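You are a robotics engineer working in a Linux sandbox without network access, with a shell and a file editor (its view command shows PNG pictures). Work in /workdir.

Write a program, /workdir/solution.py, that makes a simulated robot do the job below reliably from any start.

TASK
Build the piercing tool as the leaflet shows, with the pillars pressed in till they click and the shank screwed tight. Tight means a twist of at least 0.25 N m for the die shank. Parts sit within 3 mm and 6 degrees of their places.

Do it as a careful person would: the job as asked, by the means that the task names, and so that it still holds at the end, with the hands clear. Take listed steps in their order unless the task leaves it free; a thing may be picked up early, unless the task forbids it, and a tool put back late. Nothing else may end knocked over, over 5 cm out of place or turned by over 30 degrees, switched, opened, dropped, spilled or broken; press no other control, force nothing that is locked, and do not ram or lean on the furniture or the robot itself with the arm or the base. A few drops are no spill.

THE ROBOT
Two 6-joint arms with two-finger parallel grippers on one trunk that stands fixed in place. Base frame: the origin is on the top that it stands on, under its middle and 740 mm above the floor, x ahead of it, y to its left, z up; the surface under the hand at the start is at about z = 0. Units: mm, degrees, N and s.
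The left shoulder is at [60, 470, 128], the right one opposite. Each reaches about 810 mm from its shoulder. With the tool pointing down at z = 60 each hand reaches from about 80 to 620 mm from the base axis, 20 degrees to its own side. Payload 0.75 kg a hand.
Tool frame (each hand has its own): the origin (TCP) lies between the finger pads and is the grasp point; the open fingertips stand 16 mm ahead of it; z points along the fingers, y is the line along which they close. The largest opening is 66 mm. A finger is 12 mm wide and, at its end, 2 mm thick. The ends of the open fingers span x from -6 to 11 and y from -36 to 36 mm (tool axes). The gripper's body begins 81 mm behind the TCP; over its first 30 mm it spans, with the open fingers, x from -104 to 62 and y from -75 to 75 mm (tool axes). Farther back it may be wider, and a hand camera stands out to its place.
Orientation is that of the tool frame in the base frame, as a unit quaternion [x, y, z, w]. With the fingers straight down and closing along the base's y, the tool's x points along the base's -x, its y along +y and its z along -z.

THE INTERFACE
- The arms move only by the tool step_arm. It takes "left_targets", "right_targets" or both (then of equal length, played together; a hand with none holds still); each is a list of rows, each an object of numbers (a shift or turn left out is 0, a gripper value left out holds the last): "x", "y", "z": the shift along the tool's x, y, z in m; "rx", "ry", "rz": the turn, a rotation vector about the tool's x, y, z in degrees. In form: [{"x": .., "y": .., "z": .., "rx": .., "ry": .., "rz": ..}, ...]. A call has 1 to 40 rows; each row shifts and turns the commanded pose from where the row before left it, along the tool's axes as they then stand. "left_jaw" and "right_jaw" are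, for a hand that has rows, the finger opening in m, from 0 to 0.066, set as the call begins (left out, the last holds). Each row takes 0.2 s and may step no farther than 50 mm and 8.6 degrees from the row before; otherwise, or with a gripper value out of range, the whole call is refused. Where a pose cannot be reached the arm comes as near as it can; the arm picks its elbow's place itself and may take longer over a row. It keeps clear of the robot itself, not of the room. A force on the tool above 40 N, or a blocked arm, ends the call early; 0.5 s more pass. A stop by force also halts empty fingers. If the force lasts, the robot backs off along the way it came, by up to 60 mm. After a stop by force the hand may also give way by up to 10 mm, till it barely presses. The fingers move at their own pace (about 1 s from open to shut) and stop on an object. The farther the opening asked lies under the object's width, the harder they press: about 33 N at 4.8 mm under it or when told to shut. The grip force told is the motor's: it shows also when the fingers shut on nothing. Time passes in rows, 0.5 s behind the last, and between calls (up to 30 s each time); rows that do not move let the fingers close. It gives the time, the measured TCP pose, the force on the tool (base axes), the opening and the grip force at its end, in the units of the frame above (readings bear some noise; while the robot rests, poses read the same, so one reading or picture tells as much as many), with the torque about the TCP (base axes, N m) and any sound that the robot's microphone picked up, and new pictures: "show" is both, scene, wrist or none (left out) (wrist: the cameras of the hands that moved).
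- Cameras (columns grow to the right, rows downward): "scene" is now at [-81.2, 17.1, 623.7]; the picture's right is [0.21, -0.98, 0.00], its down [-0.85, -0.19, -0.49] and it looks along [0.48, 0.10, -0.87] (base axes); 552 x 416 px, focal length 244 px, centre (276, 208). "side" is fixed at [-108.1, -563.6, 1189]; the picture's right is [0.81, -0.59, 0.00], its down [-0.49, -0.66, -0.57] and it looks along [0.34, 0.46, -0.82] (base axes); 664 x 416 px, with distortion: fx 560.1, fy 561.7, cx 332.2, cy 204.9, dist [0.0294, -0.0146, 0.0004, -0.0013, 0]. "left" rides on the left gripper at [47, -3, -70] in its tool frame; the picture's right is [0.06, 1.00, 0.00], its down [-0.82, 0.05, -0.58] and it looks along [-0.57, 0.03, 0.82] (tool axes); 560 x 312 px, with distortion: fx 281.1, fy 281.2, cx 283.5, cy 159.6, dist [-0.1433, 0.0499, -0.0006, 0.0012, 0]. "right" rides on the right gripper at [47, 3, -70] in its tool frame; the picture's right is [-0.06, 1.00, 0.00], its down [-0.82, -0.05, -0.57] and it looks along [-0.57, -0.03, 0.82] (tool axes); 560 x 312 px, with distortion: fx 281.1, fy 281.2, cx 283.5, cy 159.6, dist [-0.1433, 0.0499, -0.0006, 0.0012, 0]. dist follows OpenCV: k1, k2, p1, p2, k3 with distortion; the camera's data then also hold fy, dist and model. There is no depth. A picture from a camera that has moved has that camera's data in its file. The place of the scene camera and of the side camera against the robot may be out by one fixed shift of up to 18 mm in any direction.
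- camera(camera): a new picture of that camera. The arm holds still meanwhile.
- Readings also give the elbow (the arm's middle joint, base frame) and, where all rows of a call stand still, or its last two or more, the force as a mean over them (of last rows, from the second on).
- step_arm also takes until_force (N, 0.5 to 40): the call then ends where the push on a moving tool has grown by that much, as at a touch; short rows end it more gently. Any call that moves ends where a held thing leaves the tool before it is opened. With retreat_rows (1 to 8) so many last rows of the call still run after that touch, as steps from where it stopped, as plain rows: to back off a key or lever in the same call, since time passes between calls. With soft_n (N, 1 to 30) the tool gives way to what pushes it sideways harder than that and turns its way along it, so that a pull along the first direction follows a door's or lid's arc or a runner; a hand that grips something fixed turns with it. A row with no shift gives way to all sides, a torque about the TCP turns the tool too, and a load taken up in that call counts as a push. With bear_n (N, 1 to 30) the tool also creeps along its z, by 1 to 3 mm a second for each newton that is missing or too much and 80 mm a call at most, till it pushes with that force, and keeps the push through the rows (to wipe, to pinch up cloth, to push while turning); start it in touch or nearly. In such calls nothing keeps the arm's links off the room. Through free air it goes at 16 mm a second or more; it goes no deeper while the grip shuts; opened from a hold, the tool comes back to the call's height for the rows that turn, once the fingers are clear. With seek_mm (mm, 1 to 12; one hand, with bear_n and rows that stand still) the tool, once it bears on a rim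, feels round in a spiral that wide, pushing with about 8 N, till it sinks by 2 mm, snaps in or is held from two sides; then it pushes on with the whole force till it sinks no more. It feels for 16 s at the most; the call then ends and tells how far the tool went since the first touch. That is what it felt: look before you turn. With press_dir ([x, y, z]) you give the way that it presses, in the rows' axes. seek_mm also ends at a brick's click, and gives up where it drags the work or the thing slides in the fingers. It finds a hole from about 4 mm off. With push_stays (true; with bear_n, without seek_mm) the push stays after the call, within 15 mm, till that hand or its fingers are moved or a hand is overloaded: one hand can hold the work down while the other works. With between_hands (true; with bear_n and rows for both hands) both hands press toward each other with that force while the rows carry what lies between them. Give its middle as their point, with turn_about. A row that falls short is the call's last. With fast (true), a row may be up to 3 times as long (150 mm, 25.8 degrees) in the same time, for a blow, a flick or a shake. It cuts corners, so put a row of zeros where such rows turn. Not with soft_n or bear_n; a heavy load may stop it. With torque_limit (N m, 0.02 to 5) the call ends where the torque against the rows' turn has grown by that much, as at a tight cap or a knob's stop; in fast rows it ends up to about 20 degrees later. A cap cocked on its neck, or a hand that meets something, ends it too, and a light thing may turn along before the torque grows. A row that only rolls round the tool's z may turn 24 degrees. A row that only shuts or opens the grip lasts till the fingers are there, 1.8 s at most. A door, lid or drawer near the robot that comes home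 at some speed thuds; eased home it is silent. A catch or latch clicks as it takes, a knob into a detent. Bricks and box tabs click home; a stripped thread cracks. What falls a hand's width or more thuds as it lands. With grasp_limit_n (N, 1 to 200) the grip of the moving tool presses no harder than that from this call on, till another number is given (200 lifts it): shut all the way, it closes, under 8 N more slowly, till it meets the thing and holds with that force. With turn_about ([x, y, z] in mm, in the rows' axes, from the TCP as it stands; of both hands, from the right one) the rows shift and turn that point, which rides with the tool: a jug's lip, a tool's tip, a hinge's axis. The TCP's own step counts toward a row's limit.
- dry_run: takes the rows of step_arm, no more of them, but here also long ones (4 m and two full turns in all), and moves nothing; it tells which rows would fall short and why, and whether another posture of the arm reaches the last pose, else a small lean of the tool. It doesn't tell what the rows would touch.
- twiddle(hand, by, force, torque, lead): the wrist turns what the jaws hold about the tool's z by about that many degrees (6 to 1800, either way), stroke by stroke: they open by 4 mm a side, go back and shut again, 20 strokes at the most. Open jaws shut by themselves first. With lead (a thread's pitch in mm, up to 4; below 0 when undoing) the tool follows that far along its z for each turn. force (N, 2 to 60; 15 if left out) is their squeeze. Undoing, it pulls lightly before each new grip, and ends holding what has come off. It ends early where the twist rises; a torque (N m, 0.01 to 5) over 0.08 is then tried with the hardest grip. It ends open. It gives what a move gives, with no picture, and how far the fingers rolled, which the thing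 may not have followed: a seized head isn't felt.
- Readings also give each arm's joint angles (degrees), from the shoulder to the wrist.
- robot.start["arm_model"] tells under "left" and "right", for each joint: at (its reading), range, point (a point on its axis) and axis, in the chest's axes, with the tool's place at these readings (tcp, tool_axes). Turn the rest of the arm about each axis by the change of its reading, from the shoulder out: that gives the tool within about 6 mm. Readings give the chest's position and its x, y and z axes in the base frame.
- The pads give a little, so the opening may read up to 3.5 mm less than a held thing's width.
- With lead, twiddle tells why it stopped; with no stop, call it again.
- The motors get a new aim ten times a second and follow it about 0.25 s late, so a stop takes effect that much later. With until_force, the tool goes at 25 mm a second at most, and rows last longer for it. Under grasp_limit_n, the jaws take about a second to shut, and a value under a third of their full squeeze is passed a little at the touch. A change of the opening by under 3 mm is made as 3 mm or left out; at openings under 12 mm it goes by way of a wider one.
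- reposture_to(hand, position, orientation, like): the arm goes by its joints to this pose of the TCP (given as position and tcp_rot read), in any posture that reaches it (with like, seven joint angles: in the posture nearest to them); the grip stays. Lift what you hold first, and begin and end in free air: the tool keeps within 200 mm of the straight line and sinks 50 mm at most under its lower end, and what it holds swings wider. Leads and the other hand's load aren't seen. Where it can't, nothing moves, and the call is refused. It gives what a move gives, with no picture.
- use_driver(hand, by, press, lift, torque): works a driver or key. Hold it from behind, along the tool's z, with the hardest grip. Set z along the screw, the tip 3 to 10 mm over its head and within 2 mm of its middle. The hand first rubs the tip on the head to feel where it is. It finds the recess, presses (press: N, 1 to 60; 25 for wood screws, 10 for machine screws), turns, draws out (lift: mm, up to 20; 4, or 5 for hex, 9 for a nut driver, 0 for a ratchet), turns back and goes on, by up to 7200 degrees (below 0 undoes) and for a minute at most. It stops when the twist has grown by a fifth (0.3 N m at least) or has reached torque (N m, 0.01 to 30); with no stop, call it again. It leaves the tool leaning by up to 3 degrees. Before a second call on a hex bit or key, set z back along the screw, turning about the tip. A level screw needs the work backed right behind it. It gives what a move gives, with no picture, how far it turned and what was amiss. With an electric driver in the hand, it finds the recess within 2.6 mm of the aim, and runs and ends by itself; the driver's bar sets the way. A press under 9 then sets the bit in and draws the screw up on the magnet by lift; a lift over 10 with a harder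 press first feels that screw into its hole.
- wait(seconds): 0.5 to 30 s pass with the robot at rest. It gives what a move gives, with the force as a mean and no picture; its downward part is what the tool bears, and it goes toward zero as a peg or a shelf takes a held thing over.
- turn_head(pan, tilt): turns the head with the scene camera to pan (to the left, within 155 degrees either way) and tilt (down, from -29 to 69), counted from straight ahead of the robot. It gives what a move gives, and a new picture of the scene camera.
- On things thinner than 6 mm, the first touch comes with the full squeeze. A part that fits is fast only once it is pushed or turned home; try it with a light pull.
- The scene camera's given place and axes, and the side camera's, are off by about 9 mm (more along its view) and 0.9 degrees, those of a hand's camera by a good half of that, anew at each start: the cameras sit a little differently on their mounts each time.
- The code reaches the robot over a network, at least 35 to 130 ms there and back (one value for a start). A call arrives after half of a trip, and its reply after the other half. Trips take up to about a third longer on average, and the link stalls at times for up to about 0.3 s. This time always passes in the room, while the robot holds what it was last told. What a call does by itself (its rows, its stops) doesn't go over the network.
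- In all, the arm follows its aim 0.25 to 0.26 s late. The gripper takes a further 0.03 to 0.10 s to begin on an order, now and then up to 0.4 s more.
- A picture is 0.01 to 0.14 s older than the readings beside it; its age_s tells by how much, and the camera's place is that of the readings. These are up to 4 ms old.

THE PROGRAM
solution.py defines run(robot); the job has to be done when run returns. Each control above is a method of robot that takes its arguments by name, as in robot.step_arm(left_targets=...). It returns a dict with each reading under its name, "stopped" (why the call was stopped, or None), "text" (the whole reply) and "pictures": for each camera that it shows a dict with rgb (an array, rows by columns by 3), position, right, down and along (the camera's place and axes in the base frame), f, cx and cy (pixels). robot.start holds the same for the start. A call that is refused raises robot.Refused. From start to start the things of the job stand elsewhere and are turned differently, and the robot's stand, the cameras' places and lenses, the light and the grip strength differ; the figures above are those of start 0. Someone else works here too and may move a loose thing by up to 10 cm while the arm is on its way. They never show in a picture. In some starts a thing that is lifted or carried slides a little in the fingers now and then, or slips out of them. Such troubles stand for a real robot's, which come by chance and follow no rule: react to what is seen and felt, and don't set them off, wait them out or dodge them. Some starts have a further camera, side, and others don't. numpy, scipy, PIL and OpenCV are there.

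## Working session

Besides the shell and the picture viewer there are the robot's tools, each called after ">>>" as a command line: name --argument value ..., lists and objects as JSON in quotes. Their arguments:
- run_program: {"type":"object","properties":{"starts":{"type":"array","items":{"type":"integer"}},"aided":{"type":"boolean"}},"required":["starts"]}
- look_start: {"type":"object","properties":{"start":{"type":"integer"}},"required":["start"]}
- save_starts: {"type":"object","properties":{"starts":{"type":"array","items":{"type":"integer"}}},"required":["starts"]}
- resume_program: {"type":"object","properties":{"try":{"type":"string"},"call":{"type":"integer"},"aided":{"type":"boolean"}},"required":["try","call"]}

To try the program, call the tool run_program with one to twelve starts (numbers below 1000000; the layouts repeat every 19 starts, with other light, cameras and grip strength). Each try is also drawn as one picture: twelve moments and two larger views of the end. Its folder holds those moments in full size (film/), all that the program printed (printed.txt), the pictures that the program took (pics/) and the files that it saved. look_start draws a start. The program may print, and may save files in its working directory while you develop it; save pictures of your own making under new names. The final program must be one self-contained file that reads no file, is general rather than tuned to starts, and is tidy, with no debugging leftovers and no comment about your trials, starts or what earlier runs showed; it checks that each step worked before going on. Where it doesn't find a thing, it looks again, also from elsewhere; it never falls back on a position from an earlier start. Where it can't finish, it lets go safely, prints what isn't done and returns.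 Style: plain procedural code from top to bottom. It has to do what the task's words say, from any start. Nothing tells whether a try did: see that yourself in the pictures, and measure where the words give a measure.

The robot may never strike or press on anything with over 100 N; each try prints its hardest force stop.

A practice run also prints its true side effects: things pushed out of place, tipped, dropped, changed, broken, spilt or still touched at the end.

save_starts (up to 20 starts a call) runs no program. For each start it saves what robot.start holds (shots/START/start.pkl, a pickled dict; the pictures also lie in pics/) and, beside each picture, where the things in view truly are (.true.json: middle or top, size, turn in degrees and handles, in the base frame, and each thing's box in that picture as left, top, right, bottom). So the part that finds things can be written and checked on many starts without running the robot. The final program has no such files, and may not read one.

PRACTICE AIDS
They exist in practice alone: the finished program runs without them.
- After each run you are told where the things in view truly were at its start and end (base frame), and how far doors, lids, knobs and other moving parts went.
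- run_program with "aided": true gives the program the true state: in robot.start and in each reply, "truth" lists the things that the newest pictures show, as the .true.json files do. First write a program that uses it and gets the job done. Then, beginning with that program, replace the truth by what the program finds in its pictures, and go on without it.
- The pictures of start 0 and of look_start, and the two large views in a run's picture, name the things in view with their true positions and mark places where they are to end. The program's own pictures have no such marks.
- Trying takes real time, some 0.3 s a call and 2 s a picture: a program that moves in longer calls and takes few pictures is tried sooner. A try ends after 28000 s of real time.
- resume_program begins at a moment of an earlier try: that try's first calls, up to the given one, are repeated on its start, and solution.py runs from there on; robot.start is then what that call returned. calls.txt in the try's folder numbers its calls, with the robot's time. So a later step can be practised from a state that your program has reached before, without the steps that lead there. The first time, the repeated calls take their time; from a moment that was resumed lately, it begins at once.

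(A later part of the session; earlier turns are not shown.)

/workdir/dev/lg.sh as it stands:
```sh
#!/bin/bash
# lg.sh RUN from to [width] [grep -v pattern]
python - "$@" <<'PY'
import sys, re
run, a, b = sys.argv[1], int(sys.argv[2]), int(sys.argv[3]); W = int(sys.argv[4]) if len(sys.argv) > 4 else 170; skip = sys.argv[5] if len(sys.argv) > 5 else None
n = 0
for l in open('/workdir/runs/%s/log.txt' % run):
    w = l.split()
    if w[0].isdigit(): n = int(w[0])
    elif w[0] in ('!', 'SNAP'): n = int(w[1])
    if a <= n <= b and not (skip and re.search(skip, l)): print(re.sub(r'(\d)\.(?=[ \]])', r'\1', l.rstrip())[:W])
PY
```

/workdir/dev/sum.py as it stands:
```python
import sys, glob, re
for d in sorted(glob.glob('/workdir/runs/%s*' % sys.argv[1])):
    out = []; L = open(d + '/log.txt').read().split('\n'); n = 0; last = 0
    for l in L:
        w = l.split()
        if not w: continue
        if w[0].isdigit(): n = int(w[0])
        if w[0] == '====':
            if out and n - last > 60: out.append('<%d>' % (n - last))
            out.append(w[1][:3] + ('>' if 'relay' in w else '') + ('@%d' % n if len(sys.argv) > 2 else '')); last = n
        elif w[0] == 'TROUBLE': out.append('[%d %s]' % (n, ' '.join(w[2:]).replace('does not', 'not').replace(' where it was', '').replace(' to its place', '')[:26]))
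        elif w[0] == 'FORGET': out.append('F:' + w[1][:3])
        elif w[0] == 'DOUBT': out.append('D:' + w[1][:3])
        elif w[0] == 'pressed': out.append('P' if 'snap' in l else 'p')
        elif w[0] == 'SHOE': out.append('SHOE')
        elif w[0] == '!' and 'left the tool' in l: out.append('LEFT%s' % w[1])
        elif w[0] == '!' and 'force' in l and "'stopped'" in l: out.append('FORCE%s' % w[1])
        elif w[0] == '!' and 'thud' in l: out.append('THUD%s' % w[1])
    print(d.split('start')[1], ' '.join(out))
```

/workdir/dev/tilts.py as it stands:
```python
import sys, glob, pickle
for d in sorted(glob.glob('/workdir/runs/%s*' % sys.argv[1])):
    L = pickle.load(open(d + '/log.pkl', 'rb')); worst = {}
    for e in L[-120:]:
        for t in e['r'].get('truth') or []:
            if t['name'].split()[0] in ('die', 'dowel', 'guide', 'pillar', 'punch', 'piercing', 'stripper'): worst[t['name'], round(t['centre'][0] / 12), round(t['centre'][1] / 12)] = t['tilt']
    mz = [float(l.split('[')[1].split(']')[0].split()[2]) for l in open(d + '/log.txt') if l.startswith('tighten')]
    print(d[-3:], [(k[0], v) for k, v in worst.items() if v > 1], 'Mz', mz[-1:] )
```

>>> run_program --starts '[131,132,133,134,135,136,137,138,139,140,141,142]' --aided true

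```text
start 131: the program ran to its end; ended at 1794 s after 791 calls; force stops 0; side effects: none; picture: runs/028_start131/film.png
truly, at the start (base frame, mm): die shoe middle [339.0, 82.0, 12.0], turned -112.0 degrees; die block middle [366.0, 434.0, 8.0], turned -51.0 degrees; stripper bridge middle [344.0, 254.0, 9.0], turned -61.0 degrees; punch plate middle [124.0, 137.0, 17.0], turned -161.0 degrees; dowel pin middle [338.0, -124.0, 31.0], turned -89.0 degrees; die button middle [172.0, -45.0, 11.0], turned 116.0 degrees; die spring middle [257.0, 235.0, 20.0], turned 159.0 degrees; pillar bush middle [117.0, -209.0, 12.0], turned -3.0 degrees; piercing punch middle [467.0, -48.0, 19.0], turned -68.0 degrees; dowel pin middle [339.0, -170.0, 31.0], turned -89.0 degrees; die button middle [193.0, 16.0, 11.0], turned -40.0 degrees; die spring middle [199.0, 234.0, 20.0], turned 3.0 degrees; pillar bush middle [446.0, -274.0, 12.0], turned -29.0 degrees; piercing punch middle [135.0, 28.0, 19.0], turned 123.0 degrees; die shank middle [79.0, 232.0, 21.0], turned 68.0 degrees; guide pillar middle [386.0, -123.0, 56.0], turned -89.0 degrees
truly, at the end (base frame, mm): die shoe middle [339.0, 81.0, 12.0], turned -112.0 degrees; die block middle [339.0, 82.0, 32.0], turned -112.0 degrees; stripper bridge middle [339.0, 81.0, 49.0], turned -111.0 degrees; punch plate middle [339.0, 82.0, 86.0], turned -113.0 degrees; dowel pin middle [338.0, 47.0, 35.0], turned -78.0 degrees; die button middle [345.0, 96.0, 35.0], turned 110.0 degrees; die spring middle [363.0, 140.0, 44.0], turned 118.0 degrees; pillar bush middle [364.0, 141.0, 76.0], turned 4.0 degrees; piercing punch middle [333.0, 68.0, 70.0], turned -12.0 degrees; dowel pin middle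 [340.0, 115.0, 35.0], turned -56.0 degrees; die button middle [333.0, 67.0, 35.0], turned -9.0 degrees; die spring middle [315.0, 22.0, 44.0], turned -75.0 degrees; pillar bush middle [315.0, 22.0, 76.0], turned -4.0 degrees; piercing punch middle [345.0, 96.0, 70.0], turned 102.0 degrees; die shank middle [339.0, 82.0, 110.0], turned 71.0 degrees; guide pillar middle [315.0, 22.0, 54.0], turned -96.0 degrees

start 132: the program ran to its end; ended at 1851 s after 810 calls; force stops 0; side effects: none; picture: runs/028_start132/film.png
truly, at the start (base frame, mm): die shoe middle [362.0, 53.0, 12.0], turned -66.0 degrees; die block middle [105.0, 102.0, 8.0], turned -15.0 degrees; stripper bridge middle [177.0, 356.0, 9.0], turned 88.0 degrees; punch plate middle [236.0, -163.0, 17.0], turned 99.0 degrees; dowel pin middle [396.0, -114.0, 31.0], turned -96.0 degrees; die button middle [434.0, -258.0, 11.0], turned 107.0 degrees; die spring middle [457.0, 215.0, 20.0], turned 52.0 degrees; pillar bush middle [391.0, 225.0, 12.0], turned -121.0 degrees; piercing punch middle [330.0, -251.0, 19.0], turned 140.0 degrees; dowel pin middle [391.0, -159.0, 31.0], turned -96.0 degrees; die button middle [325.0, -319.0, 11.0], turned -155.0 degrees; die spring middle [317.0, 309.0, 20.0], turned -98.0 degrees; pillar bush middle [223.0, 132.0, 12.0], turned -67.0 degrees; piercing punch middle [163.0, -156.0, 19.0], turned -57.0 degrees; die shank middle [192.0, -19.0, 21.0], turned 179.0 degrees; guide pillar middle [444.0, -119.0, 56.0], turned -96.0 degrees
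truly, at the end (base frame, mm): die shoe middle [362.0, 53.0, 12.0], turned -66.0 degrees; die block middle [362.0, 54.0, 32.0], turned -66.0 degrees; stripper bridge middle [362.0, 54.0, 49.0], turned -66.0 degrees; punch plate middle [362.0, 53.0, 86.0], turned 113.0 degrees; dowel pin middle [338.0, 78.0, 35.0], turned -100.0 degrees; die spring middle [387.0, -6.0, 44.0], turned 15.0 degrees; pillar bush middle [336.0, 112.0, 76.0], turned -130.0 degrees; piercing punch middle [368.0, 39.0, 70.0], turned -178.0 degrees; dowel pin middle [386.0, 29.0, 35.0], turned -100.0 degrees; die button middle [356.0, 68.0, 35.0], turned -105.0 degrees; die spring middle [337.0, 111.0, 44.0], turned -136.0 degrees; pillar bush middle [387.0, -6.0, 76.0], turned -88.0 degrees; piercing punch middle [356.0, 67.0, 70.0], turned -53.0 degrees; die shank middle [362.0, 53.0, 110.0], turned -163.0 degrees; guide pillar middle [387.0, -6.0, 54.0], turned -52.0 degrees; guide pillar middle [336.0, 112.0, 54.0], turned -68.0 degrees

start 133: the program ran to its end; ended at 1902 s after 828 calls; force stops 0; side effects: none; picture: runs/028_start133/film.png
truly, at the start (base frame, mm): die shoe middle [358.0, 71.0, 12.0], turned -94.0 degrees; die block middle [142.0, 210.0, 8.0], turned -36.0 degrees; stripper bridge middle [462.0, 282.0, 9.0], turned -111.0 degrees; punch plate middle [204.0, -118.0, 17.0], turned 91.0 degrees; dowel pin middle [354.0, -63.0, 31.0], turned -93.0 degrees; die button middle [375.0, 265.0, 11.0], turned -149.0 degrees; die spring middle [250.0, 112.0, 20.0], turned -110.0 degrees; pillar bush middle [469.0, -263.0, 12.0], turned 47.0 degrees; piercing punch middle [259.0, -99.0, 19.0], turned 97.0 degrees; dowel pin middle [352.0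, -109.0, 31.0], turned -93.0 degrees; die button middle [402.0, -205.0, 11.0], turned -166.0 degrees; die spring middle [238.0, 202.0, 20.0], turned 84.0 degrees; pillar bush middle [483.0, 6.0, 12.0], turned 105.0 degrees; piercing punch middle [499.0, 104.0, 19.0], turned -38.0 degrees; die shank middle [228.0, 466.0, 21.0], turned -21.0 degrees; guide pillar middle [402.0, -65.0, 56.0], turned -93.0 degrees
truly, at the end (base frame, mm): die shoe middle [357.0, 71.0, 12.0], turned -95.0 degrees; die block middle [358.0, 71.0, 32.0], turned -94.0 degrees; stripper bridge middle [358.0, 72.0, 49.0], turned -94.0 degrees; punch plate middle [358.0, 72.0, 86.0], turned 85.0 degrees; dowel pin middle [348.0, 104.0, 35.0], turned -96.0 degrees; die button middle [357.0, 56.0, 35.0], turned -155.0 degrees; die spring middle [362.0, 135.0, 44.0], turned -114.0 degrees; pillar bush middle [352.0, 7.0, 76.0], turned 161.0 degrees; piercing punch middle [356.0, 56.0, 70.0], turned 102.0 degrees; dowel pin middle [367.0, 38.0, 35.0], turned -38.0 degrees; die spring middle [352.0, 8.0, 44.0], turned 49.0 degrees; pillar bush middle [363.0, 135.0, 76.0], turned 115.0 degrees; piercing punch middle [359.0, 87.0, 70.0], turned -86.0 degrees; die shank middle [358.0, 72.0, 110.0], turned -85.0 degrees; guide pillar middle [363.0, 135.0, 54.0], turned -65.0 degrees; guide pillar middle [352.0, 7.0, 54.0], turned -109.0 degrees

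start 134: the program crashed; ended at 2903 s after 993 calls; force stops 0; side effects: none; picture: runs/028_start134/film.png
truly, at the start (base frame, mm): die shoe middle [346.0, 1.0, 12.0], turned -88.0 degrees; die block middle [161.0, 123.0, 8.0], turned -164.0 degrees; stripper bridge middle [225.0, 262.0, 9.0], turned -165.0 degrees; punch plate middle [166.0, -124.0, 17.0], turned 11.0 degrees; dowel pin middle [423.0, -127.0, 31.0], turned -90.0 degrees; die button middle [517.0, 290.0, 11.0], turned -136.0 degrees; die spring middle [353.0, 234.0, 20.0], turned 152.0 degrees; pillar bush middle [492.0, -2.0, 12.0], turned 127.0 degrees; piercing punch middle [278.0, -115.0, 19.0], turned 3.0 degrees; dowel pin middle [423.0, -173.0, 31.0], turned -90.0 degrees; die button middle [322.0, 187.0, 11.0], turned -76.0 degrees; die spring middle [445.0, 284.0, 20.0], turned -63.0 degrees; pillar bush middle [339.0, -286.0, 12.0], turned 162.0 degrees; piercing punch middle [317.0, -199.0, 19.0], turned -150.0 degrees; die shank middle [263.0, 413.0, 21.0], turned -102.0 degrees; guide pillar middle [471.0, -127.0, 56.0], turned -90.0 degrees
truly, at the end (base frame, mm): die shoe middle [346.0, 1.0, 12.0], turned -88.0 degrees; die block middle [345.0, 2.0, 32.0], turned -88.0 degrees; stripper bridge middle [345.0, 1.0, 49.0], turned 92.0 degrees; punch plate middle [166.0, -124.0, 17.0], turned 11.0 degrees; dowel pin middle [359.0, -30.0, 35.0], turned -54.0 degrees; die spring middle [344.0, 65.0, 44.0], turned 107.0 degrees; pillar bush middle [492.0, -2.0, 12.0], turned 127.0 degrees; piercing punch middle [278.0, -115.0, 19.0], turned 3.0 degrees; dowel pin middle [332.0, 33.0, 35.0], turned -31.0 degrees; die button middle [345.0, 17.0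, 35.0], turned -31.0 degrees; die spring middle [349.0, -62.0, 44.0], turned -123.0 degrees; pillar bush middle [365.0, -130.0, 34.0], turned 173.0 degrees; piercing punch middle [317.0, -199.0, 19.0], turned -150.0 degrees; die shank middle [263.0, 413.0, 21.0], turned -102.0 degrees; guide pillar middle [348.0, -63.0, 54.0], turned -73.0 degrees; guide pillar middle [344.0, 65.0, 54.0], turned -72.0 degrees
Traceback (most recent call last):
  File "solution.py", line 2338, in run
    try: _run(Spy(robot)); log('END', world.reply['time'])
         ~~~~^^^^^^^^^^^^
  File "solution.py", line 2207, in run
    fill_place(task)
    ~~~~~~~~~~^^^^^^
  File "solution.py", line 2172, in fill_place
    take_stock()
    ~~~~~~~~~~^^
  File "solution.py", line 2134, in take_stock
    search()
    ~~~~~~^^
  File "solution.py", line 1467, in search
    shots = survey(height, turn)
  File "solution.py", line 1453, in survey
    return [shot for shot in (visit(*stand) for stand in stands) if shot]
                             ^^^^^^^^^^^^^^^^^^^^^^^^^^^^^^^^^^^
  File "solution.py", line 1453, in <genexpr>
    return [shot for shot in (visit(*stand) for stand in stands) if shot]
                              ~~~~~^^^^^^^^
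  File "solution.py", line 1423, in visit
    travel(arm, pose, 66)
    ~~~~~~^^^^^^^^^^^^^^^
  File "solution.py", line 934, in travel
    arrived = drive(arm, path, jaw, rest=3)
  File "solution.py", line 2307, in drive
    a0 = arm.angles; done = _drive(arm, path, jaw, rest, push, shake, **options)
                            ~~~~~~^^^^^^^^^^^^^^^^^^^^^^^^^^^^^^^^^^^^^^^^^^^^^^
  File "solution.py", line 834, in drive
    done = send(arm, aims + aims[-1:] * rest, jaw, **options)
  File "solution.py", line 809, in send
    take_in(world.robot.step_arm(**{arm.name + '_targets': rows[first:first + 40]}, **options))
            ~~~~~~~~~~~~~~~~~~~~^^^^^^^^^^^^^^^^^^^^^^^^^^^^^^^^^^^^^^^^^^^^^^^^^^^^^^^^^^^^^^
  File "solution.py", line 2265, in call
    if r['time'] > 2900: log('TIME CAP'); raise RuntimeError('time cap')
                                          ^^^^^^^^^^^^^^^^^^^^^^^^^^^^^^
RuntimeError: time cap

start 135: the program ran to its end; ended at 1789 s after 787 calls; force stops 0; side effects: none; picture: runs/028_start135/film.png
truly, at the start (base frame, mm): die shoe middle [352.0, 25.0, 12.0], turned -88.0 degrees; die block middle [490.0, 417.0, 8.0], turned -34.0 degrees; stripper bridge middle [449.0, 169.0, 9.0], turned 179.0 degrees; punch plate middle [282.0, 228.0, 17.0], turned -91.0 degrees; dowel pin middle [449.0, -132.0, 31.0], turned -89.0 degrees; die button middle [430.0, 5.0, 11.0], turned 126.0 degrees; die spring middle [239.0, 15.0, 20.0], turned -92.0 degrees; pillar bush middle [444.0, 67.0, 12.0], turned -59.0 degrees; piercing punch middle [438.0, -251.0, 19.0], turned 36.0 degrees; dowel pin middle [450.0, -178.0, 31.0], turned -89.0 degrees; die button middle [493.0, -11.0, 11.0], turned -33.0 degrees; die spring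 middle [389.0, 344.0, 20.0], turned 3.0 degrees; pillar bush middle [169.0, -13.0, 12.0], turned 168.0 degrees; piercing punch middle [344.0, -215.0, 19.0], turned 69.0 degrees; die shank middle [360.0, 229.0, 21.0], turned 107.0 degrees; guide pillar middle [497.0, -131.0, 56.0], turned -89.0 degrees
truly, at the end (base frame, mm): die shoe middle [352.0, 25.0, 12.0], turned -88.0 degrees; die block middle [351.0, 25.0, 32.0], turned -89.0 degrees; stripper bridge middle [351.0, 25.0, 49.0], turned 92.0 degrees; punch plate middle [351.0, 24.0, 86.0], turned -89.0 degrees; dowel pin middle [339.0, 57.0, 35.0], turned -71.0 degrees; die button middle [352.0, 10.0, 35.0], turned 141.0 degrees; die spring middle [353.0, -40.0, 44.0], turned -91.0 degrees; pillar bush middle [350.0, 89.0, 76.0], turned -74.0 degrees; piercing punch middle [351.0, 9.0, 70.0], turned 83.0 degrees; dowel pin middle [364.0, -7.0, 35.0], turned -55.0 degrees; die button middle [351.0, 40.0, 35.0], turned 31.0 degrees; die spring middle [349.0, 88.0, 44.0], turned -56.0 degrees; pillar bush middle [353.0, -39.0, 76.0], turned 136.0 degrees; piercing punch middle [351.0, 40.0, 70.0], turned 79.0 degrees; die shank middle [351.0, 24.0, 110.0], turned 74.0 degrees; guide pillar middle [349.0, 89.0, 54.0], turned -103.0 degrees

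start 136: the program ran to its end; ended at 1832 s after 763 calls; force stops 0; side effects: none; picture: runs/028_start136/film.png
truly, at the start (base frame, mm): die shoe middle [330.0, 207.0, 12.0], turned -98.0 degrees; die block middle [502.0, 522.0, 8.0], turned -68.0 degrees; stripper bridge middle [211.0, 371.0, 9.0], turned 177.0 degrees; punch plate middle [92.0, 159.0, 17.0], turned 139.0 degrees; dowel pin middle [395.0, 70.0, 31.0], turned -91.0 degrees; die button middle [388.0, -27.0, 11.0], turned 58.0 degrees; die spring middle [306.0, 422.0, 20.0], turned 160.0 degrees; pillar bush middle [469.0, 171.0, 12.0], turned 89.0 degrees; piercing punch middle [320.0, -31.0, 19.0], turned 158.0 degrees; dowel pin middle [395.0, 24.0, 31.0], turned -91.0 degrees; die button middle [491.0, 306.0, 11.0], turned 103.0 degrees; die spring middle [382.0, 520.0, 20.0], turned 169.0 degrees; pillar bush middle [131.0, 291.0, 12.0], turned 172.0 degrees; piercing punch middle [506.0, 263.0, 19.0], turned 58.0 degrees; die shank middle [435.0, 384.0, 21.0], turned 86.0 degrees; guide pillar middle [443.0, 70.0, 56.0], turned -91.0 degrees
truly, at the end (base frame, mm): die shoe middle [330.0, 207.0, 12.0], turned -98.0 degrees; die block middle [329.0, 206.0, 32.0], turned -98.0 degrees; stripper bridge middle [330.0, 207.0, 49.0], turned 81.0 degrees; punch plate middle [330.0, 206.0, 86.0], turned 82.0 degrees; dowel pin middle [337.0, 173.0, 35.0], turned -154.0 degrees; die button middle [327.0, 191.0, 35.0], turned 53.0 degrees; die spring middle [340.0, 269.0, 44.0], turned 79.0 degrees; pillar bush middle [339.0, 270.0, 76.0], turned -9.0 degrees; piercing punch middle [333.0, 221.0, 70.0], turned 136.0 degrees; dowel pin middle [322.0, 240.0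, 35.0], turned -131.0 degrees; die button middle [332.0, 221.0, 35.0], turned 127.0 degrees; die spring middle [321.0, 143.0, 44.0], turned 85.0 degrees; pillar bush middle [321.0, 143.0, 76.0], turned 173.0 degrees; piercing punch middle [328.0, 192.0, 70.0], turned -151.0 degrees; die shank middle [330.0, 206.0, 110.0], turned 12.0 degrees; guide pillar middle [339.0, 270.0, 54.0], turned -129.0 degrees

start 137: the program ran to its end; ended at 1735 s after 762 calls; force stops 0; side effects: none; picture: runs/028_start137/film.png
truly, at the start (base frame, mm): die shoe middle [359.0, 74.0, 12.0], turned -92.0 degrees; die block middle [215.0, 290.0, 8.0], turned -34.0 degrees; stripper bridge middle [398.0, 355.0, 9.0], turned -43.0 degrees; punch plate middle [152.0, 24.0, 17.0], turned 161.0 degrees; dowel pin middle [385.0, -84.0, 31.0], turned -98.0 degrees; die button middle [151.0, 103.0, 11.0], turned -36.0 degrees; die spring middle [417.0, 225.0, 20.0], turned -20.0 degrees; pillar bush middle [487.0, -4.0, 12.0], turned -126.0 degrees; piercing punch middle [354.0, 282.0, 19.0], turned -83.0 degrees; dowel pin middle [379.0, -130.0, 31.0], turned -98.0 degrees; die button middle [438.0, 68.0, 11.0], turned 71.0 degrees; die spring middle [485.0, 62.0, 20.0], turned 160.0 degrees; pillar bush middle [270.0, -218.0, 12.0], turned -71.0 degrees; piercing punch middle [195.0, -78.0, 19.0], turned 178.0 degrees; die shank middle [373.0, 450.0, 21.0], turned 163.0 degrees; guide pillar middle [432.0, -90.0, 56.0], turned -98.0 degrees
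truly, at the end (base frame, mm): die shoe middle [359.0, 74.0, 12.0], turned -92.0 degrees; die block middle [359.0, 74.0, 32.0], turned -92.0 degrees; stripper bridge middle [359.0, 75.0, 49.0], turned -92.0 degrees; punch plate middle [359.0, 75.0, 86.0], turned 87.0 degrees; dowel pin middle [348.0, 107.0, 35.0], turned -126.0 degrees; die button middle [359.0, 59.0, 35.0], turned -36.0 degrees; die spring middle [362.0, 138.0, 44.0], turned -75.0 degrees; pillar bush middle [362.0, 138.0, 76.0], turned -141.0 degrees; piercing punch middle [358.0, 60.0, 70.0], turned 18.0 degrees; dowel pin middle [370.0, 42.0, 35.0], turned -59.0 degrees; die button middle [360.0, 89.0, 35.0], turned 69.0 degrees; die spring middle [357.0, 10.0, 44.0], turned 139.0 degrees; pillar bush middle [357.0, 11.0, 76.0], turned -55.0 degrees; piercing punch middle [360.0, 90.0, 70.0], turned 166.0 degrees; die shank middle [359.0, 75.0, 110.0], turned 96.0 degrees; guide pillar middle [362.0, 138.0, 54.0], turned -107.0 degrees

start 138: the program ran to its end; ended at 1991 s after 905 calls; force stops 0; side effects: none; picture: runs/028_start138/film.png
truly, at the start (base frame, mm): die shoe middle [356.0, 1.0, 12.0], turned -92.0 degrees; die block middle [278.0, 179.0, 8.0], turned -143.0 degrees; stripper bridge middle [475.0, 195.0, 9.0], turned -108.0 degrees; punch plate middle [179.0, -74.0, 17.0], turned 25.0 degrees; dowel pin middle [396.0, -164.0, 31.0], turned -96.0 degrees; die button middle [461.0, -31.0, 11.0], turned -6.0 degrees; die spring middle [159.0, 312.0, 20.0], turned -113.0 degrees; pillar bush middle [331.0, -275.0, 12.0], turned 115.0 degrees; piercing punch middle [174.0, 44.0, 19.0], turned 166.0 degrees; dowel pin middle [392.0, -210.0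, 31.0], turned -96.0 degrees; die button middle [454.0, 73.0, 11.0], turned -3.0 degrees; die spring middle [244.0, 271.0, 20.0], turned -110.0 degrees; pillar bush middle [519.0, -238.0, 12.0], turned 167.0 degrees; piercing punch middle [409.0, -280.0, 19.0], turned -122.0 degrees; die shank middle [409.0, 292.0, 21.0], turned -106.0 degrees; guide pillar middle [444.0, -169.0, 56.0], turned -96.0 degrees
truly, at the end (base frame, mm): die shoe middle [356.0, 1.0, 12.0], turned -92.0 degrees; die block middle [355.0, 1.0, 32.0], turned -93.0 degrees; stripper bridge middle [356.0, 1.0, 49.0], turned -93.0 degrees; punch plate middle [355.0, 1.0, 86.0], turned 88.0 degrees; dowel pin middle [366.0, -32.0, 35.0], turned -59.0 degrees; die button middle [355.0, -14.0, 35.0], turned 42.0 degrees; die spring middle [353.0, -62.0, 44.0], turned -119.0 degrees; pillar bush middle [353.0, -63.0, 76.0], turned 140.0 degrees; piercing punch middle [356.0, 16.0, 70.0], turned 145.0 degrees; dowel pin middle [345.0, 34.0, 35.0], turned -78.0 degrees; die button middle [356.0, 16.0, 35.0], turned -56.0 degrees; die spring middle [358.0, 65.0, 44.0], turned -148.0 degrees; pillar bush middle [359.0, 65.0, 76.0], turned -168.0 degrees; piercing punch middle [354.0, -14.0, 70.0], turned -77.0 degrees; die shank middle [355.0, 1.0, 110.0], turned -140.0 degrees; guide pillar middle [353.0, -63.0, 54.0], turned -76.0 degrees

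start 139: the program ran to its end; ended at 1982 s after 886 calls; force stops 0; side effects: none; picture: runs/028_start139/film.png
truly, at the start (base frame, mm): die shoe middle [198.0, 207.0, 12.0], turned -26.0 degrees; die block middle [438.0, 435.0, 8.0], turned -119.0 degrees; stripper bridge middle [367.0, 257.0, 9.0], turned 86.0 degrees; punch plate middle [120.0, -102.0, 17.0], turned 110.0 degrees; dowel pin middle [345.0, -145.0, 31.0], turned -77.0 degrees; die button middle [419.0, 95.0, 11.0], turned 38.0 degrees; die spring middle [355.0, 139.0, 20.0], turned -73.0 degrees; pillar bush middle [200.0, -275.0, 12.0], turned 40.0 degrees; piercing punch middle [454.0, -32.0, 19.0], turned -119.0 degrees; dowel pin middle [355.0, -190.0, 31.0], turned -77.0 degrees; die button middle [377.0, 345.0, 11.0], turned 127.0 degrees; die spring middle [245.0, 348.0, 20.0], turned 171.0 degrees; pillar bush middle [387.0, -23.0, 12.0], turned -109.0 degrees; piercing punch middle [292.0, 1.0, 19.0], turned 80.0 degrees; die shank middle [357.0, 49.0, 21.0], turned -53.0 degrees; guide pillar middle [392.0, -134.0, 56.0], turned -77.0 degrees
truly, at the end (base frame, mm): die shoe middle [198.0, 206.0, 12.0], turned -26.0 degrees; die block middle [197.0, 206.0, 32.0], turned 153.0 degrees; stripper bridge middle [197.0, 207.0, 49.0], turned 154.0 degrees; punch plate middle [198.0, 206.0, 86.0], turned 153.0 degrees; dowel pin middle [164.0, 210.0, 35.0], turned -59.0 degrees; die button middle [184.0, 213.0, 35.0], turned 36.0 degrees; die spring middle [256.0, 178.0, 44.0], turned -55.0 degrees; pillar bush middle [141.0, 235.0, 76.0], turned 46.0 degrees; piercing punch middle [184.0, 213.0, 70.0], turned -101.0 degrees; dowel pin middle [232.0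, 203.0, 35.0], turned -59.0 degrees; die button middle [211.0, 200.0, 35.0], turned 139.0 degrees; die spring middle [141.0, 234.0, 44.0], turned 175.0 degrees; pillar bush middle [256.0, 178.0, 76.0], turned -120.0 degrees; piercing punch middle [211.0, 199.0, 70.0], turned 99.0 degrees; die shank middle [198.0, 206.0, 110.0], turned -55.0 degrees; guide pillar middle [140.0, 234.0, 54.0], turned -36.0 degrees

start 140: the program ran to its end; ended at 2340 s after 1108 calls; force stops 0; side effects: none; picture: runs/028_start140/film.png
truly, at the start (base frame, mm): die shoe middle [381.0, 56.0, 12.0], turned -78.0 degrees; die block middle [345.0, 390.0, 8.0], turned 86.0 degrees; stripper bridge middle [161.0, 140.0, 9.0], turned -154.0 degrees; punch plate middle [153.0, 20.0, 17.0], turned 30.0 degrees; dowel pin middle [427.0, -146.0, 31.0], turned -92.0 degrees; die button middle [218.0, -175.0, 11.0], turned -83.0 degrees; die spring middle [416.0, 223.0, 20.0], turned -110.0 degrees; pillar bush middle [295.0, -233.0, 12.0], turned -164.0 degrees; piercing punch middle [356.0, -78.0, 19.0], turned 165.0 degrees; dowel pin middle [426.0, -192.0, 31.0], turned -92.0 degrees; die button middle [473.0, -262.0, 11.0], turned 80.0 degrees; die spring middle [474.0, 417.0, 20.0], turned 39.0 degrees; pillar bush middle [272.0, -121.0, 12.0], turned -22.0 degrees; piercing punch middle [403.0, -329.0, 19.0], turned -28.0 degrees; die shank middle [188.0, 341.0, 21.0], turned -147.0 degrees; guide pillar middle [475.0, -147.0, 56.0], turned -92.0 degrees
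truly, at the end (base frame, mm): die shoe middle [381.0, 56.0, 12.0], turned -78.0 degrees; die block middle [381.0, 56.0, 32.0], turned 103.0 degrees; stripper bridge middle [381.0, 56.0, 49.0], turned -78.0 degrees; punch plate middle [381.0, 56.0, 86.0], turned 102.0 degrees; die button middle [378.0, 71.0, 35.0], turned -22.0 degrees; die spring middle [395.0, -7.0, 44.0], turned -141.0 degrees; pillar bush middle [394.0, -7.0, 76.0], turned -167.0 degrees; piercing punch middle [378.0, 71.0, 70.0], turned 160.0 degrees; die button middle [385.0, 41.0, 35.0], turned 156.0 degrees; die spring middle [368.0, 118.0, 44.0], turned -10.0 degrees; pillar bush middle [368.0, 119.0, 76.0], turned 4.0 degrees; piercing punch middle [384.0, 41.0, 70.0], turned 72.0 degrees; die shank middle [381.0, 56.0, 110.0], turned -160.0 degrees; guide pillar middle [368.0, 118.0, 54.0], turned -78.0 degrees; guide pillar middle [395.0, -7.0, 54.0], turned -63.0 degrees; lamination pack middle [394.0, -425.0, 46.0], turned -90.0 degrees

start 141: the program ran to its end; ended at 1798 s after 834 calls; force stops 0; side effects: none; picture: runs/028_start141/film.png
truly, at the start (base frame, mm): die shoe middle [349.0, 107.0, 12.0], turned -83.0 degrees; die block middle [323.0, 345.0, 8.0], turned -8.0 degrees; stripper bridge middle [159.0, 305.0, 9.0], turned -133.0 degrees; punch plate middle [239.0, -55.0, 17.0], turned 11.0 degrees; dowel pin middle [425.0, -56.0, 31.0], turned -88.0 degrees; die button middle [391.0, 492.0, 11.0], turned -150.0 degrees; die spring middle [413.0, 357.0, 20.0], turned -76.0 degrees; pillar bush middle [453.0, 162.0, 12.0], turned -79.0 degrees; piercing punch middle [512.0, 96.0, 19.0], turned -99.0 degrees; dowel pin middle [427.0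, -102.0, 31.0], turned -88.0 degrees; die button middle [176.0, 199.0, 11.0], turned 122.0 degrees; die spring middle [264.0, 443.0, 20.0], turned -115.0 degrees; pillar bush middle [302.0, -196.0, 12.0], turned -123.0 degrees; piercing punch middle [391.0, -164.0, 19.0], turned -47.0 degrees; die shank middle [443.0, 285.0, 21.0], turned -91.0 degrees; guide pillar middle [473.0, -55.0, 56.0], turned -88.0 degrees
truly, at the end (base frame, mm): die shoe middle [349.0, 107.0, 12.0], turned -83.0 degrees; die block middle [349.0, 107.0, 32.0], turned -84.0 degrees; stripper bridge middle [349.0, 107.0, 49.0], turned -83.0 degrees; punch plate middle [349.0, 107.0, 86.0], turned -83.0 degrees; die button middle [347.0, 122.0, 35.0], turned 141.0 degrees; die spring middle [341.0, 170.0, 44.0], turned -141.0 degrees; pillar bush middle [341.0, 170.0, 76.0], turned -88.0 degrees; piercing punch middle [347.0, 122.0, 70.0], turned -103.0 degrees; dowel pin middle [365.0, 77.0, 35.0], turned -106.0 degrees; die button middle [351.0, 93.0, 35.0], turned 128.0 degrees; die spring middle [357.0, 43.0, 44.0], turned 176.0 degrees; pillar bush middle [357.0, 43.0, 76.0], turned -117.0 degrees; die shank middle [349.0, 107.0, 110.0], turned -135.0 degrees; guide pillar middle [341.0, 170.0, 54.0], turned -68.0 degrees; guide pillar middle [357.0, 43.0, 54.0], turned -66.0 degrees; lamination pack middle [394.0, -325.0, 46.0], turned -90.0 degrees

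start 142: the program ran to its end; ended at 2054 s after 903 calls; force stops 0; side effects: none; picture: runs/028_start142/film.png
truly, at the start (base frame, mm): die shoe middle [404.0, -15.0, 12.0], turned -176.0 degrees; die block middle [198.0, 392.0, 8.0], turned 37.0 degrees; stripper bridge middle [361.0, 162.0, 9.0], turned 17.0 degrees; punch plate middle [190.0, 139.0, 17.0], turned -128.0 degrees; dowel pin middle [434.0, -106.0, 31.0], turned -91.0 degrees; die button middle [341.0, -231.0, 11.0], turned 64.0 degrees; die spring middle [355.0, 396.0, 20.0], turned -169.0 degrees; pillar bush middle [369.0, 73.0, 12.0], turned -177.0 degrees; piercing punch middle [479.0, 94.0, 19.0], turned -40.0 degrees; dowel pin middle [433.0, -152.0, 31.0], turned -91.0 degrees; die button middle [239.0, -206.0, 11.0], turned 59.0 degrees; die spring middle [317.0, 338.0, 20.0], turned 11.0 degrees; pillar bush middle [460.0, -243.0, 12.0], turned -106.0 degrees; piercing punch middle [169.0, 13.0, 19.0], turned -137.0 degrees; die shank middle [175.0, 285.0, 21.0], turned 99.0 degrees; guide pillar middle [482.0, -107.0, 56.0], turned -91.0 degrees
truly, at the end (base frame, mm): die shoe middle [403.0, -15.0, 12.0], turned -176.0 degrees; die block middle [403.0, -15.0, 32.0], turned -177.0 degrees; stripper bridge middle [402.0, -16.0, 49.0], turned 3.0 degrees; punch plate middle [403.0, -16.0, 86.0], turned -177.0 degrees; dowel pin middle [434.0, -2.0, 35.0], turned -53.0 degrees; die button middle [388.0, -17.0, 35.0], turned 49.0 degrees; die spring middle [340.0, -19.0, 44.0], turned -149.0 degrees; pillar bush middle [467.0, -12.0, 76.0], turned 170.0 degrees; piercing punch middle [387.0, -16.0, 70.0], turned -5.0 degrees; dowel pin middle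 [372.0, -30.0, 35.0], turned -53.0 degrees; die button middle [418.0, -15.0, 35.0], turned 35.0 degrees; die spring middle [467.0, -11.0, 44.0], turned -108.0 degrees; pillar bush middle [339.0, -19.0, 76.0], turned -85.0 degrees; piercing punch middle [417.0, -15.0, 70.0], turned 150.0 degrees; die shank middle [403.0, -16.0, 110.0], turned -124.0 degrees; guide pillar middle [340.0, -19.0, 54.0], turned -146.0 degrees
```

```bash
cd /workdir; python dev/tilts.py 028; python dev/sum.py 028 x | cut -c1-260; grep -c SLID runs/028_*/log.txt
```

```text
131 [] Mz [0.44]
132 [] Mz [0.46]
133 [] Mz [0.42]
134 [] Mz []
135 [] Mz [0.45]
136 [] Mz [0.51]
137 [] Mz [0.44]
138 [] Mz [0.45]
139 [] Mz [0.45]
140 [] Mz [0.44]
141 [] Mz [0.47]
142 [('dowel pin', 2), ('dowel pin', 2)] Mz [0.46]
131 dow@37 dow@68 blo@102 but@130 but@155 p <62> bri@217 pil@244 P <63> pil>@307 pil@326 P spr@370 spr@403 bus@439 bus>@471 bus@489 pla@519 pun@553 pun@608 sha@649
132 dow@37 dow@69 blo@98 but>@128 but@146 but>@175 [178 button not show] D:but F:but but>@201 but@218 bri>@248 bri@268 pil@301 P pil@346 P spr@393 spr@430 bus@464 bus@499 pla>@533 pla@556 pun@600 pun@629 sha@664
133 dow@37 dow@68 blo@104 D:spr F:spr but@155 but>@189 but@208 p bri@254 pil@281 P pil@328 P spr@378 spr@416 bus@450 bus@482 pla>@518 pla@538 p pun@592 LEFT603 F:pun [604 punch is not] pun@616 pun@654 sha@691
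134 dow@37 dow@66 blo@101 but@132 but@163 LEFT172 F:but [173 button is not] but@187 bri@225 pil@254 P pil@303 P spr@363 spr@399 bus@434 LEFT448 F:bus [449 bush is not] [646 bush is nowhere to be seen] [842 bush is nowhere to be seen]
135 dow@37 dow@66 blo@102 but@134 but@163 bri@218 pil@248 P pil@294 P spr@338 spr@374 bus@414 bus@445 pla@474 p pun@524 pun>@560 pun@577 sha@611
136 dow@37 dow@68 blo@96 but@125 but@158 bri@203 pil@229 P pil@275 P spr@317 spr@357 bus@391 [393 bush not show] D:bus F:bus bus@415 bus@445 pla@481 p p p <91> pun@572 pun@604 sha@639
137 dow@37 dow@71 blo@105 but@132 but@170 p bri@224 pil@253 P pil>@303 pil@325 P spr@368 spr@405 bus@445 bus@476 pla@513 pun@553 pun@587 sha@621
138 dow@37 dow@71 blo@107 but@137 [141 button not show] D:but F:but but@163 <161> but@324 bri@356 pil@388 P pil@431 P spr@476 spr>@513 spr@534 bus@573 bus@603 pla@635 p pun@690 pun@725 sha@763
139 dow>@37 dow@56 dow>@89 dow@110 blo@144 but@178 p <68> but@246 p <72> bri@318 pil>@346 pil@373 P pil>@419 pil@441 P spr@488 spr@528 bus@565 bus>@596 bus@615 pla@647 p pun@705 pun@736 sha@766
140 dow@37 dow@67 blo@104 but>@134 but@152 but>@184 but@202 <65> bri@267 pil@294 P pil>@341 pil@363 P spr@409 spr@446 bus@485 bus@517 pla@552 p p p <115> pun@667 pun@699 <192> sha@891
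141 dow@37 dow@86 blo@118 but@146 but@173 bri@207 pil@233 P pil>@282 pil@301 P spr@345 spr@381 bus@416 bus@445 pla@475 p pun@529 <102> pun@631 sha@672
142 dow@37 dow@65 dra@97 blo>@110 blo@129 but@159 but@191 [197 button not show] D:but F:but but@222 bri@248 pil@300 P pil@344 P spr@392 spr>@431 spr@452 bus@489 bus@519 pla>@548 pla@566 p p p p <110> pun@676 pun@709 sha@744
runs/028_start131/log.txt:0
runs/028_start132/log.txt:0
runs/028_start133/log.txt:0
runs/028_start134/log.txt:0
runs/028_start135/log.txt:0
runs/028_start136/log.txt:1
runs/028_start137/log.txt:0
runs/028_start138/log.txt:0
runs/028_start139/log.txt:1
runs/028_start140/log.txt:1
runs/028_start141/log.txt:0
runs/028_start142/log.txt:0
```

```bash
cd /workdir && dev/lg.sh 028_start134 434 475 230 | head -70; grep -h "SLID" runs/028_*/log.txt | cut -c1-250
```

```text
434 LOOK l [0.5 0.3 -0.2 0.1 0 -0.1] shoe:1.00/1.3/0.6 rack:0.98/0.5/0.6 plate:0.86/0.7/0.4 block:0.89/0.7/0.2 bridge:0.79/0.8/0.8 spring:0.87/0.9/0.9 bush:0.84/0.3/0.3 bush:0.72/0.7/0.5 punch:0.93/0.3/0.7 pillar:0.55/0.7/0.7 dowe
seat spring [0.23 -0.21 24.12] err [-126.7 -0.9 0.1] z 24 tilt 0/0.6
SNAP 434 bush
==== bush right 0 0.9 t 912.4
435 l n27 [320 429 261] miss [0 -0.9 0.7] F [2 -0 1] w 66.1
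436 r n15 [348 -286 82] miss [-0.6 -0.6 -1.7] F [0 0 1] w 66.1
437 LOOK r [0.7 -0 0.5 0 0 -0] rack:0.93/1.4/0.7 bush:0.83/1.0/1.1 punch:0.81/0.5/0.8
438 r n4 [347 -286 54] miss [-0.7 -0.3 1.2] F [0 -0 1] w 38.9
439 LOOK r [0 -0 0.1 0 -0 -0.1] rack:1.00/0.8/0.5 bush:0.75/0.8/0.8 punch:0.71/0.6/0.7
440 r n6 [348 -285 28] miss [0.8 0.2 -0.3] F [0 0 1] w 38.9
441 LOOK r [-0 0.1 0.1 0 0 0] bush:0.70/1.1/0.5
442 r n4 [349 -286 23] miss [0.6 -1.1 0.1] F [1 0 1] w 38.9
443 r n2 [347 -285 23] miss [0.2 0.6 0] F [3 -2 -1] w 38.9
445 r n6 [348 -285 34] miss [0.3 -0.6 -1] F [-1 0 -2] w 23.5 push -1.0
446 r n2 [348 -285 35] miss [0.6 -0.7 -0.5] F [0 1 -2] w 23.5 push -1.0
447 LOOK r [-0 -0 -0 -0 0 0] err [-574.9 34.2 0] z 13 tilt 0/0.5 bush:0.70/2.4/0.8
! 448 step_arm {'stopped': 'stopped in row 19 (right hand): the held thing left the tool; the commanded pose is now the measured one'}
449 r n22 [366 -89 139] miss [-17.7 -26.4 -1.7] F [1 1 -0] w 0.0
FORGET bush [363 -92 116] [([492.0, -2.0, 12.0], [0.0, 23.0], 0, 127.0), ([365.0, -130.0, 34.0], [22.0, 45.0], 0, 173.0)]
TROUBLE the bush is not where it was
451 r n7 [367 -91 178] miss [-1.5 -2 -0.6] F [-4 -0 -1] w 8.1
SNAP 451 bush
452 r n17 [320 -430 261] miss [0.1 -0.2 0.9] F [2 0 2] w 8.1
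453 l n15 [337 130 198] miss [-1.2 -2.4 -2.2] F [-4 0 -2] w 66.1
454 LOOK l [-0.1 -0.1 -0.2 -0.1 -0.1 0.1] shoe:0.99/1.0/0.4 rack:0.94/0.4/1.0 block:0.86/0.3/0.1 bridge:0.95/0.3/0.5 spring:0.94/0.3/0.4 spring:0.91/0.3/0.6 bush:0.76/0.2/0.8 pillar:0.85/0.3/0.4 pillar:0.69/0.4/0.3 dowel:0.74/0.2/
455 l n15 [321 430 261] miss [1.2 0.3 0.6] F [2 -0 1] w 66.1
456 r n15 [339 -132 201] miss [-2.4 -0.1 0.9] F [-4 0 -2] w 66.1
457 LOOK r [-0.1 0 -0.4 -0.1 -0 0.1] shoe:0.99/1.0/0.4 rack:0.87/0.3/0.5 plate:0.76/0.5/0.5 block:0.70/0.2/0.1 bridge:0.81/0.3/1.0 spring:0.95/0.3/0.4 spring:0.88/0.3/0.7 bush:0.58/0.2/0.3 punch:0.80/0.3/0.2 punch:0.77/0.2/0.4 pil
458 r n10 [211 -169 199] miss [1.3 -0.9 -0.5] F [3 -0 1] w 66.1
459 LOOK r [-0.2 0.1 0.5 -0 -0 0] shoe:1.00/1.1/0.4 rack:0.74/0.3/0.4 plate:0.88/0.5/1.0 block:0.88/0.2/0.7 bridge:0.79/0.2/0.6 spring:0.94/0.3/0.5 bush:0.59/0.2/0.2 punch:0.88/0.3/0.8 punch:0.92/0.2/0.3 pillar:0.71/0.3/0.3 dowel:
CAND bush 3 4 [('L', [480.0, -351.0], 0.5), ('L', [393.0, -354.0], 0.5), ('U', [480.0, -351.0], 0.1), ('U', [393.0, -354.0], 0.09)] [([492.0, -2.0, 12.0], [0.0, 23.0], 0, 127.0), ([365.0, -130.0, 34.0], [22.0, 45.0], 0, 173.0)]
460 r n19 [393 -457 140] miss [0.7 1.3 0.1] F [3 0 0] w 66.1
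461 LOOK r [0.2 0.2 0.1 -0 0 0.1] rack:1.00/1.4/0.3 bush:0.81/0.4/0.7
462 r n27 [405 -325 87] miss [-0.1 -0.4 -1] F [0 0 1] w 66.1
463 LOOK r [-0.1 -0.1 -0 0 -0 -0.1] rack:1.00/2.1/0.1
464 r n19 [375 -382 116] miss [-0 -1.2 1.5] F [1 1 1] w 66.1
465 LOOK r [-0 -0.1 -0.1 0 0 0] rack:1.00/1.7/0.2
CAND bush 4 8 [('L', [393.0, -360.0], 0.35), ('L', [387.0, -372.0], 0.3), ('L', [480.0, -351.0], 0.26), ('L', [387.0, -468.0], 0.14), ('U', [387.0, -372.0], 0.14)] [([492.0, -2.0, 12.0], [0.0, 23.0], 0, 127.0), ([365.0, -130.0, 34
FIND bush 4 None
466 r n13 [348 -420 90] miss [1.1 -1.2 1.9] F [2 1 0] w 66.1
467 LOOK r [-0 -0 -0.2 -0 -0 0] rack:0.97/1.4/0.4 bush:0.70/0.3/0.4
468 r n29 [338 -337 65] miss [-0.3 2 -0.8] F [0 -0 2] w 66.1
469 LOOK r [0 0 0.1 0 0 -0]
470 r n12 [316 -381 87] miss [-1.9 -0.1 -0.7] F [2 1 -0] w 66.1
471 LOOK r [0 0 0 0 0 -0]
CAND bush 4 23 [('L', [387.0, -375.0], 0.29), ('L', [393.0, -354.0], 0.27), ('L', [384.0, -372.0], 0.25), ('L', [384.0, -369.0], 0.24), ('L', [333.0, -462.0], 0.21)] [([492.0, -2.0, 12.0], [0.0, 23.0], 0, 127.0), ([365.0, -130.0, 
FIND bush 4 None
472 r n13 [320 -429 260] miss [0.3 0.5 0.2] F [0 0 -2] w 66.1
473 l n15 [339 130 222] miss [-0.8 -0.4 1.7] F [-4 0 -2] w 66.1
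474 LOOK l [-0.1 -0.1 -0 0 0.1 0] shoe:0.94/0.6/0.7 rack:0.95/0.4/0.8 block:0.88/0.2/0.3 bridge:0.93/0.2/0.6 spring:0.98/0.3/0.4 spring:0.94/0.2/0.3 bush:0.72/0.2/0.7 pillar:0.98/0.3/0.1 pillar:0.71/0.4/0.5 dowel:0.72/0.2/0.5 dowe
475 l n11 [212 171 221] miss [0.5 2.4 0.6] F [3 0 1] w 66.1
SLID bush 9.671832313675502 [(np.float64(1.300849247822103), np.float64(9.671832313675502)), (np.float64(1.293997666041993), np.float64(9.54476119306912)), (np.float64(0.8655573100639711), np.float64(14.868161653406952)), (np.float64(0.68569125235931
SLID pillar 23.903317626402178 [(np.float64(1.382325716967215), np.float64(23.903317626402178)), (np.float64(1.3651581335914327), np.float64(24.169510577342802)), (np.float64(1.3375216589839745), np.float64(23.642711754948927)), (np.float64(0.9574675
SLID dowel 7.80143860207393 [(np.float64(1.3794027539515465), np.float64(7.80143860207393)), (np.float64(1.336996528825892), np.float64(8.152310774908974)), (np.float64(1.2086624301499909), np.float64(8.633056149667999)), (np.float64(1.04872737032767
```

View /workdir/runs/028_start134/film.png

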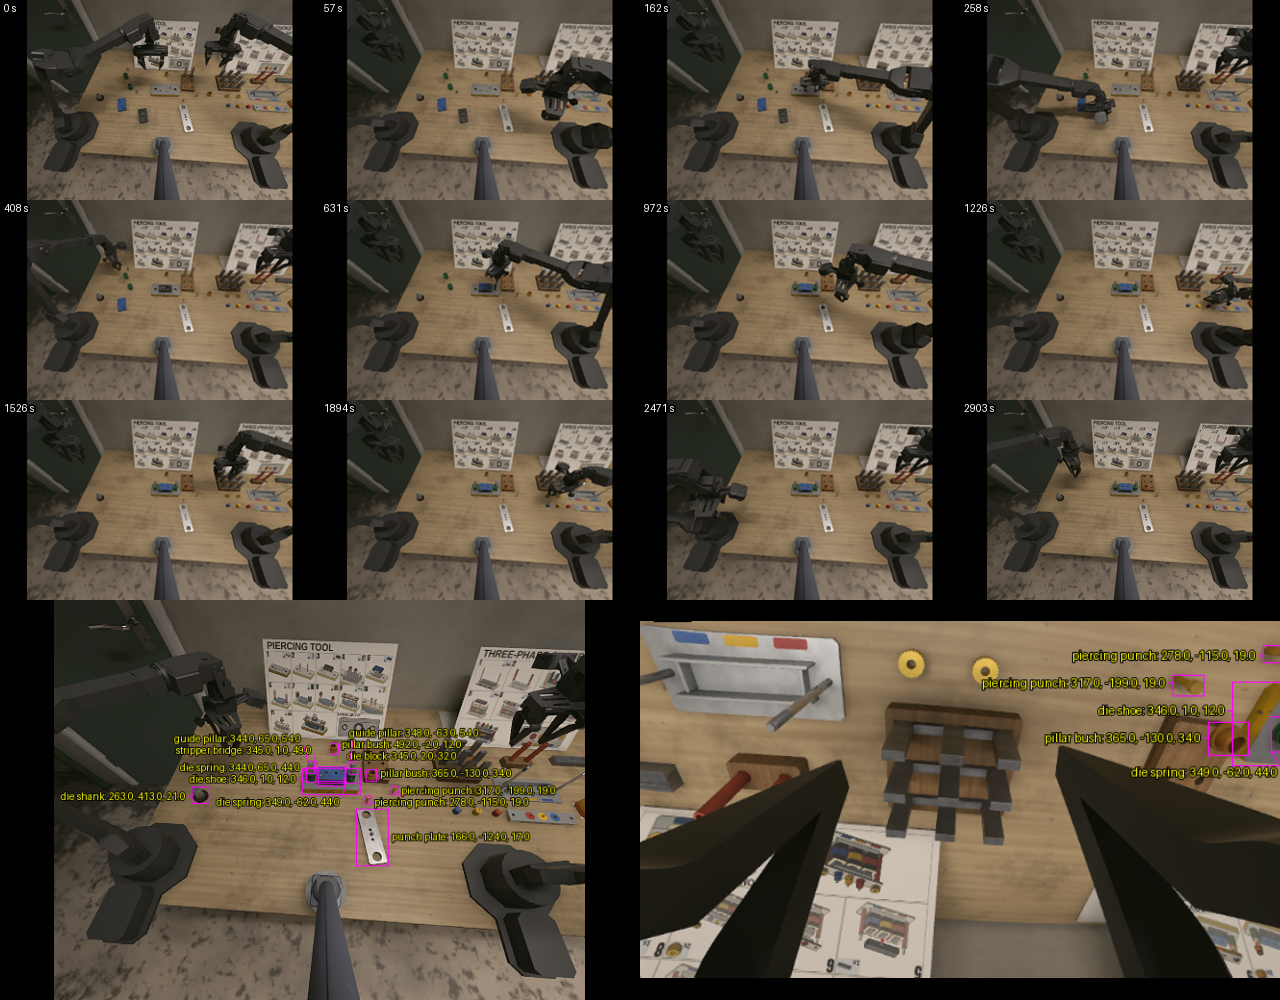

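```bash
cd /workdir && for r in runs/02[0-8]_*; do [ -f $r/log.txt ] && grep -A3 "held thing left" $r/log.txt | grep FORGET | sed "s|^|$(basename $r) |" | cut -c1-210; done; ls runs | cut -d_ -f1 | uniq -c | tail -12
```

```text
024_start102 FORGET spring [475. 410. 98.] [([416.0, 222.0, 20.0], [0.0, 40.0], 0, -110.0), ([489.0, 473.0, 15.0], [-6.0, 36.0], 90, -16.0)]
024_start102 FORGET punch [219. -32. 13.] [([215.0, -19.0, 5.0], [-5.0, 16.0], 85, -150.0), ([403.0, -329.0, 19.0], [0.0, 38.0], 0, -28.0)]
024_start96 FORGET spring [447. 283. 96.] [([353.0, 234.0, 20.0], [0.0, 40.0], 0, 152.0), ([445.0, 286.0, 20.0], [0.0, 40.0], 0, -65.0)]
025_start108 FORGET spring [322. 377. 66.] [([320.0, 370.0, 20.0], [0.0, 40.0], 0, 24.0), ([426.0, 102.0, 44.0], [24.0, 64.0], 0, -55.0)]
025_start112 FORGET punch [138. 31. 134.] [([467.0, -48.0, 19.0], [0.0, 38.0], 0, -68.0), ([135.0, 25.0, 19.0], [0.0, 38.0], 0, 124.0)]
025_start115 FORGET shank [352. 3. 91.] [([346.0, 1.0, 111.0], [90.0, 132.0], 0, -179.0)]
026_start120 FORGET pillar [220. 42. 83.] [([222.0, 35.0, 9.0], [0.0, 18.0], 90, -14.0)]
026_start120 FORGET pillar [142. 166. 115.] [([105.0, 56.0, 9.0], [-4.0, 22.0], 90, 149.0), ([256.0, 179.0, 54.0], [4.0, 104.0], 0, 38.0)]
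026_start122 FORGET bridge [159. 303. 73.] [([166.0, 300.0, 9.0], [0.0, 17.0], 0, -127.0)]
028_start133 FORGET punch [465. 131. 142.] [([259.0, -99.0, 19.0], [0.0, 38.0], 0, 97.0), ([472.0, 124.0, 19.0], [0.0, 38.0], 0, -48.0)]
028_start134 FORGET button [525. 290. 16.] [([521.0, 288.0, 11.0], [0.0, 22.0], 0, -135.0), ([344.0, 17.0, 35.0], [24.0, 46.0], 0, -31.0)]
028_start134 FORGET bush [363. -92. 116.] [([492.0, -2.0, 12.0], [0.0, 23.0], 0, 127.0), ([365.0, -130.0, 34.0], [22.0, 45.0], 0, 173.0)]
      6 018
      6 019
      4 020
     12 021
      2 022
     12 023
      2 024
     12 025
     12 026
      1 027
     12 028
      1 sol020.py
```

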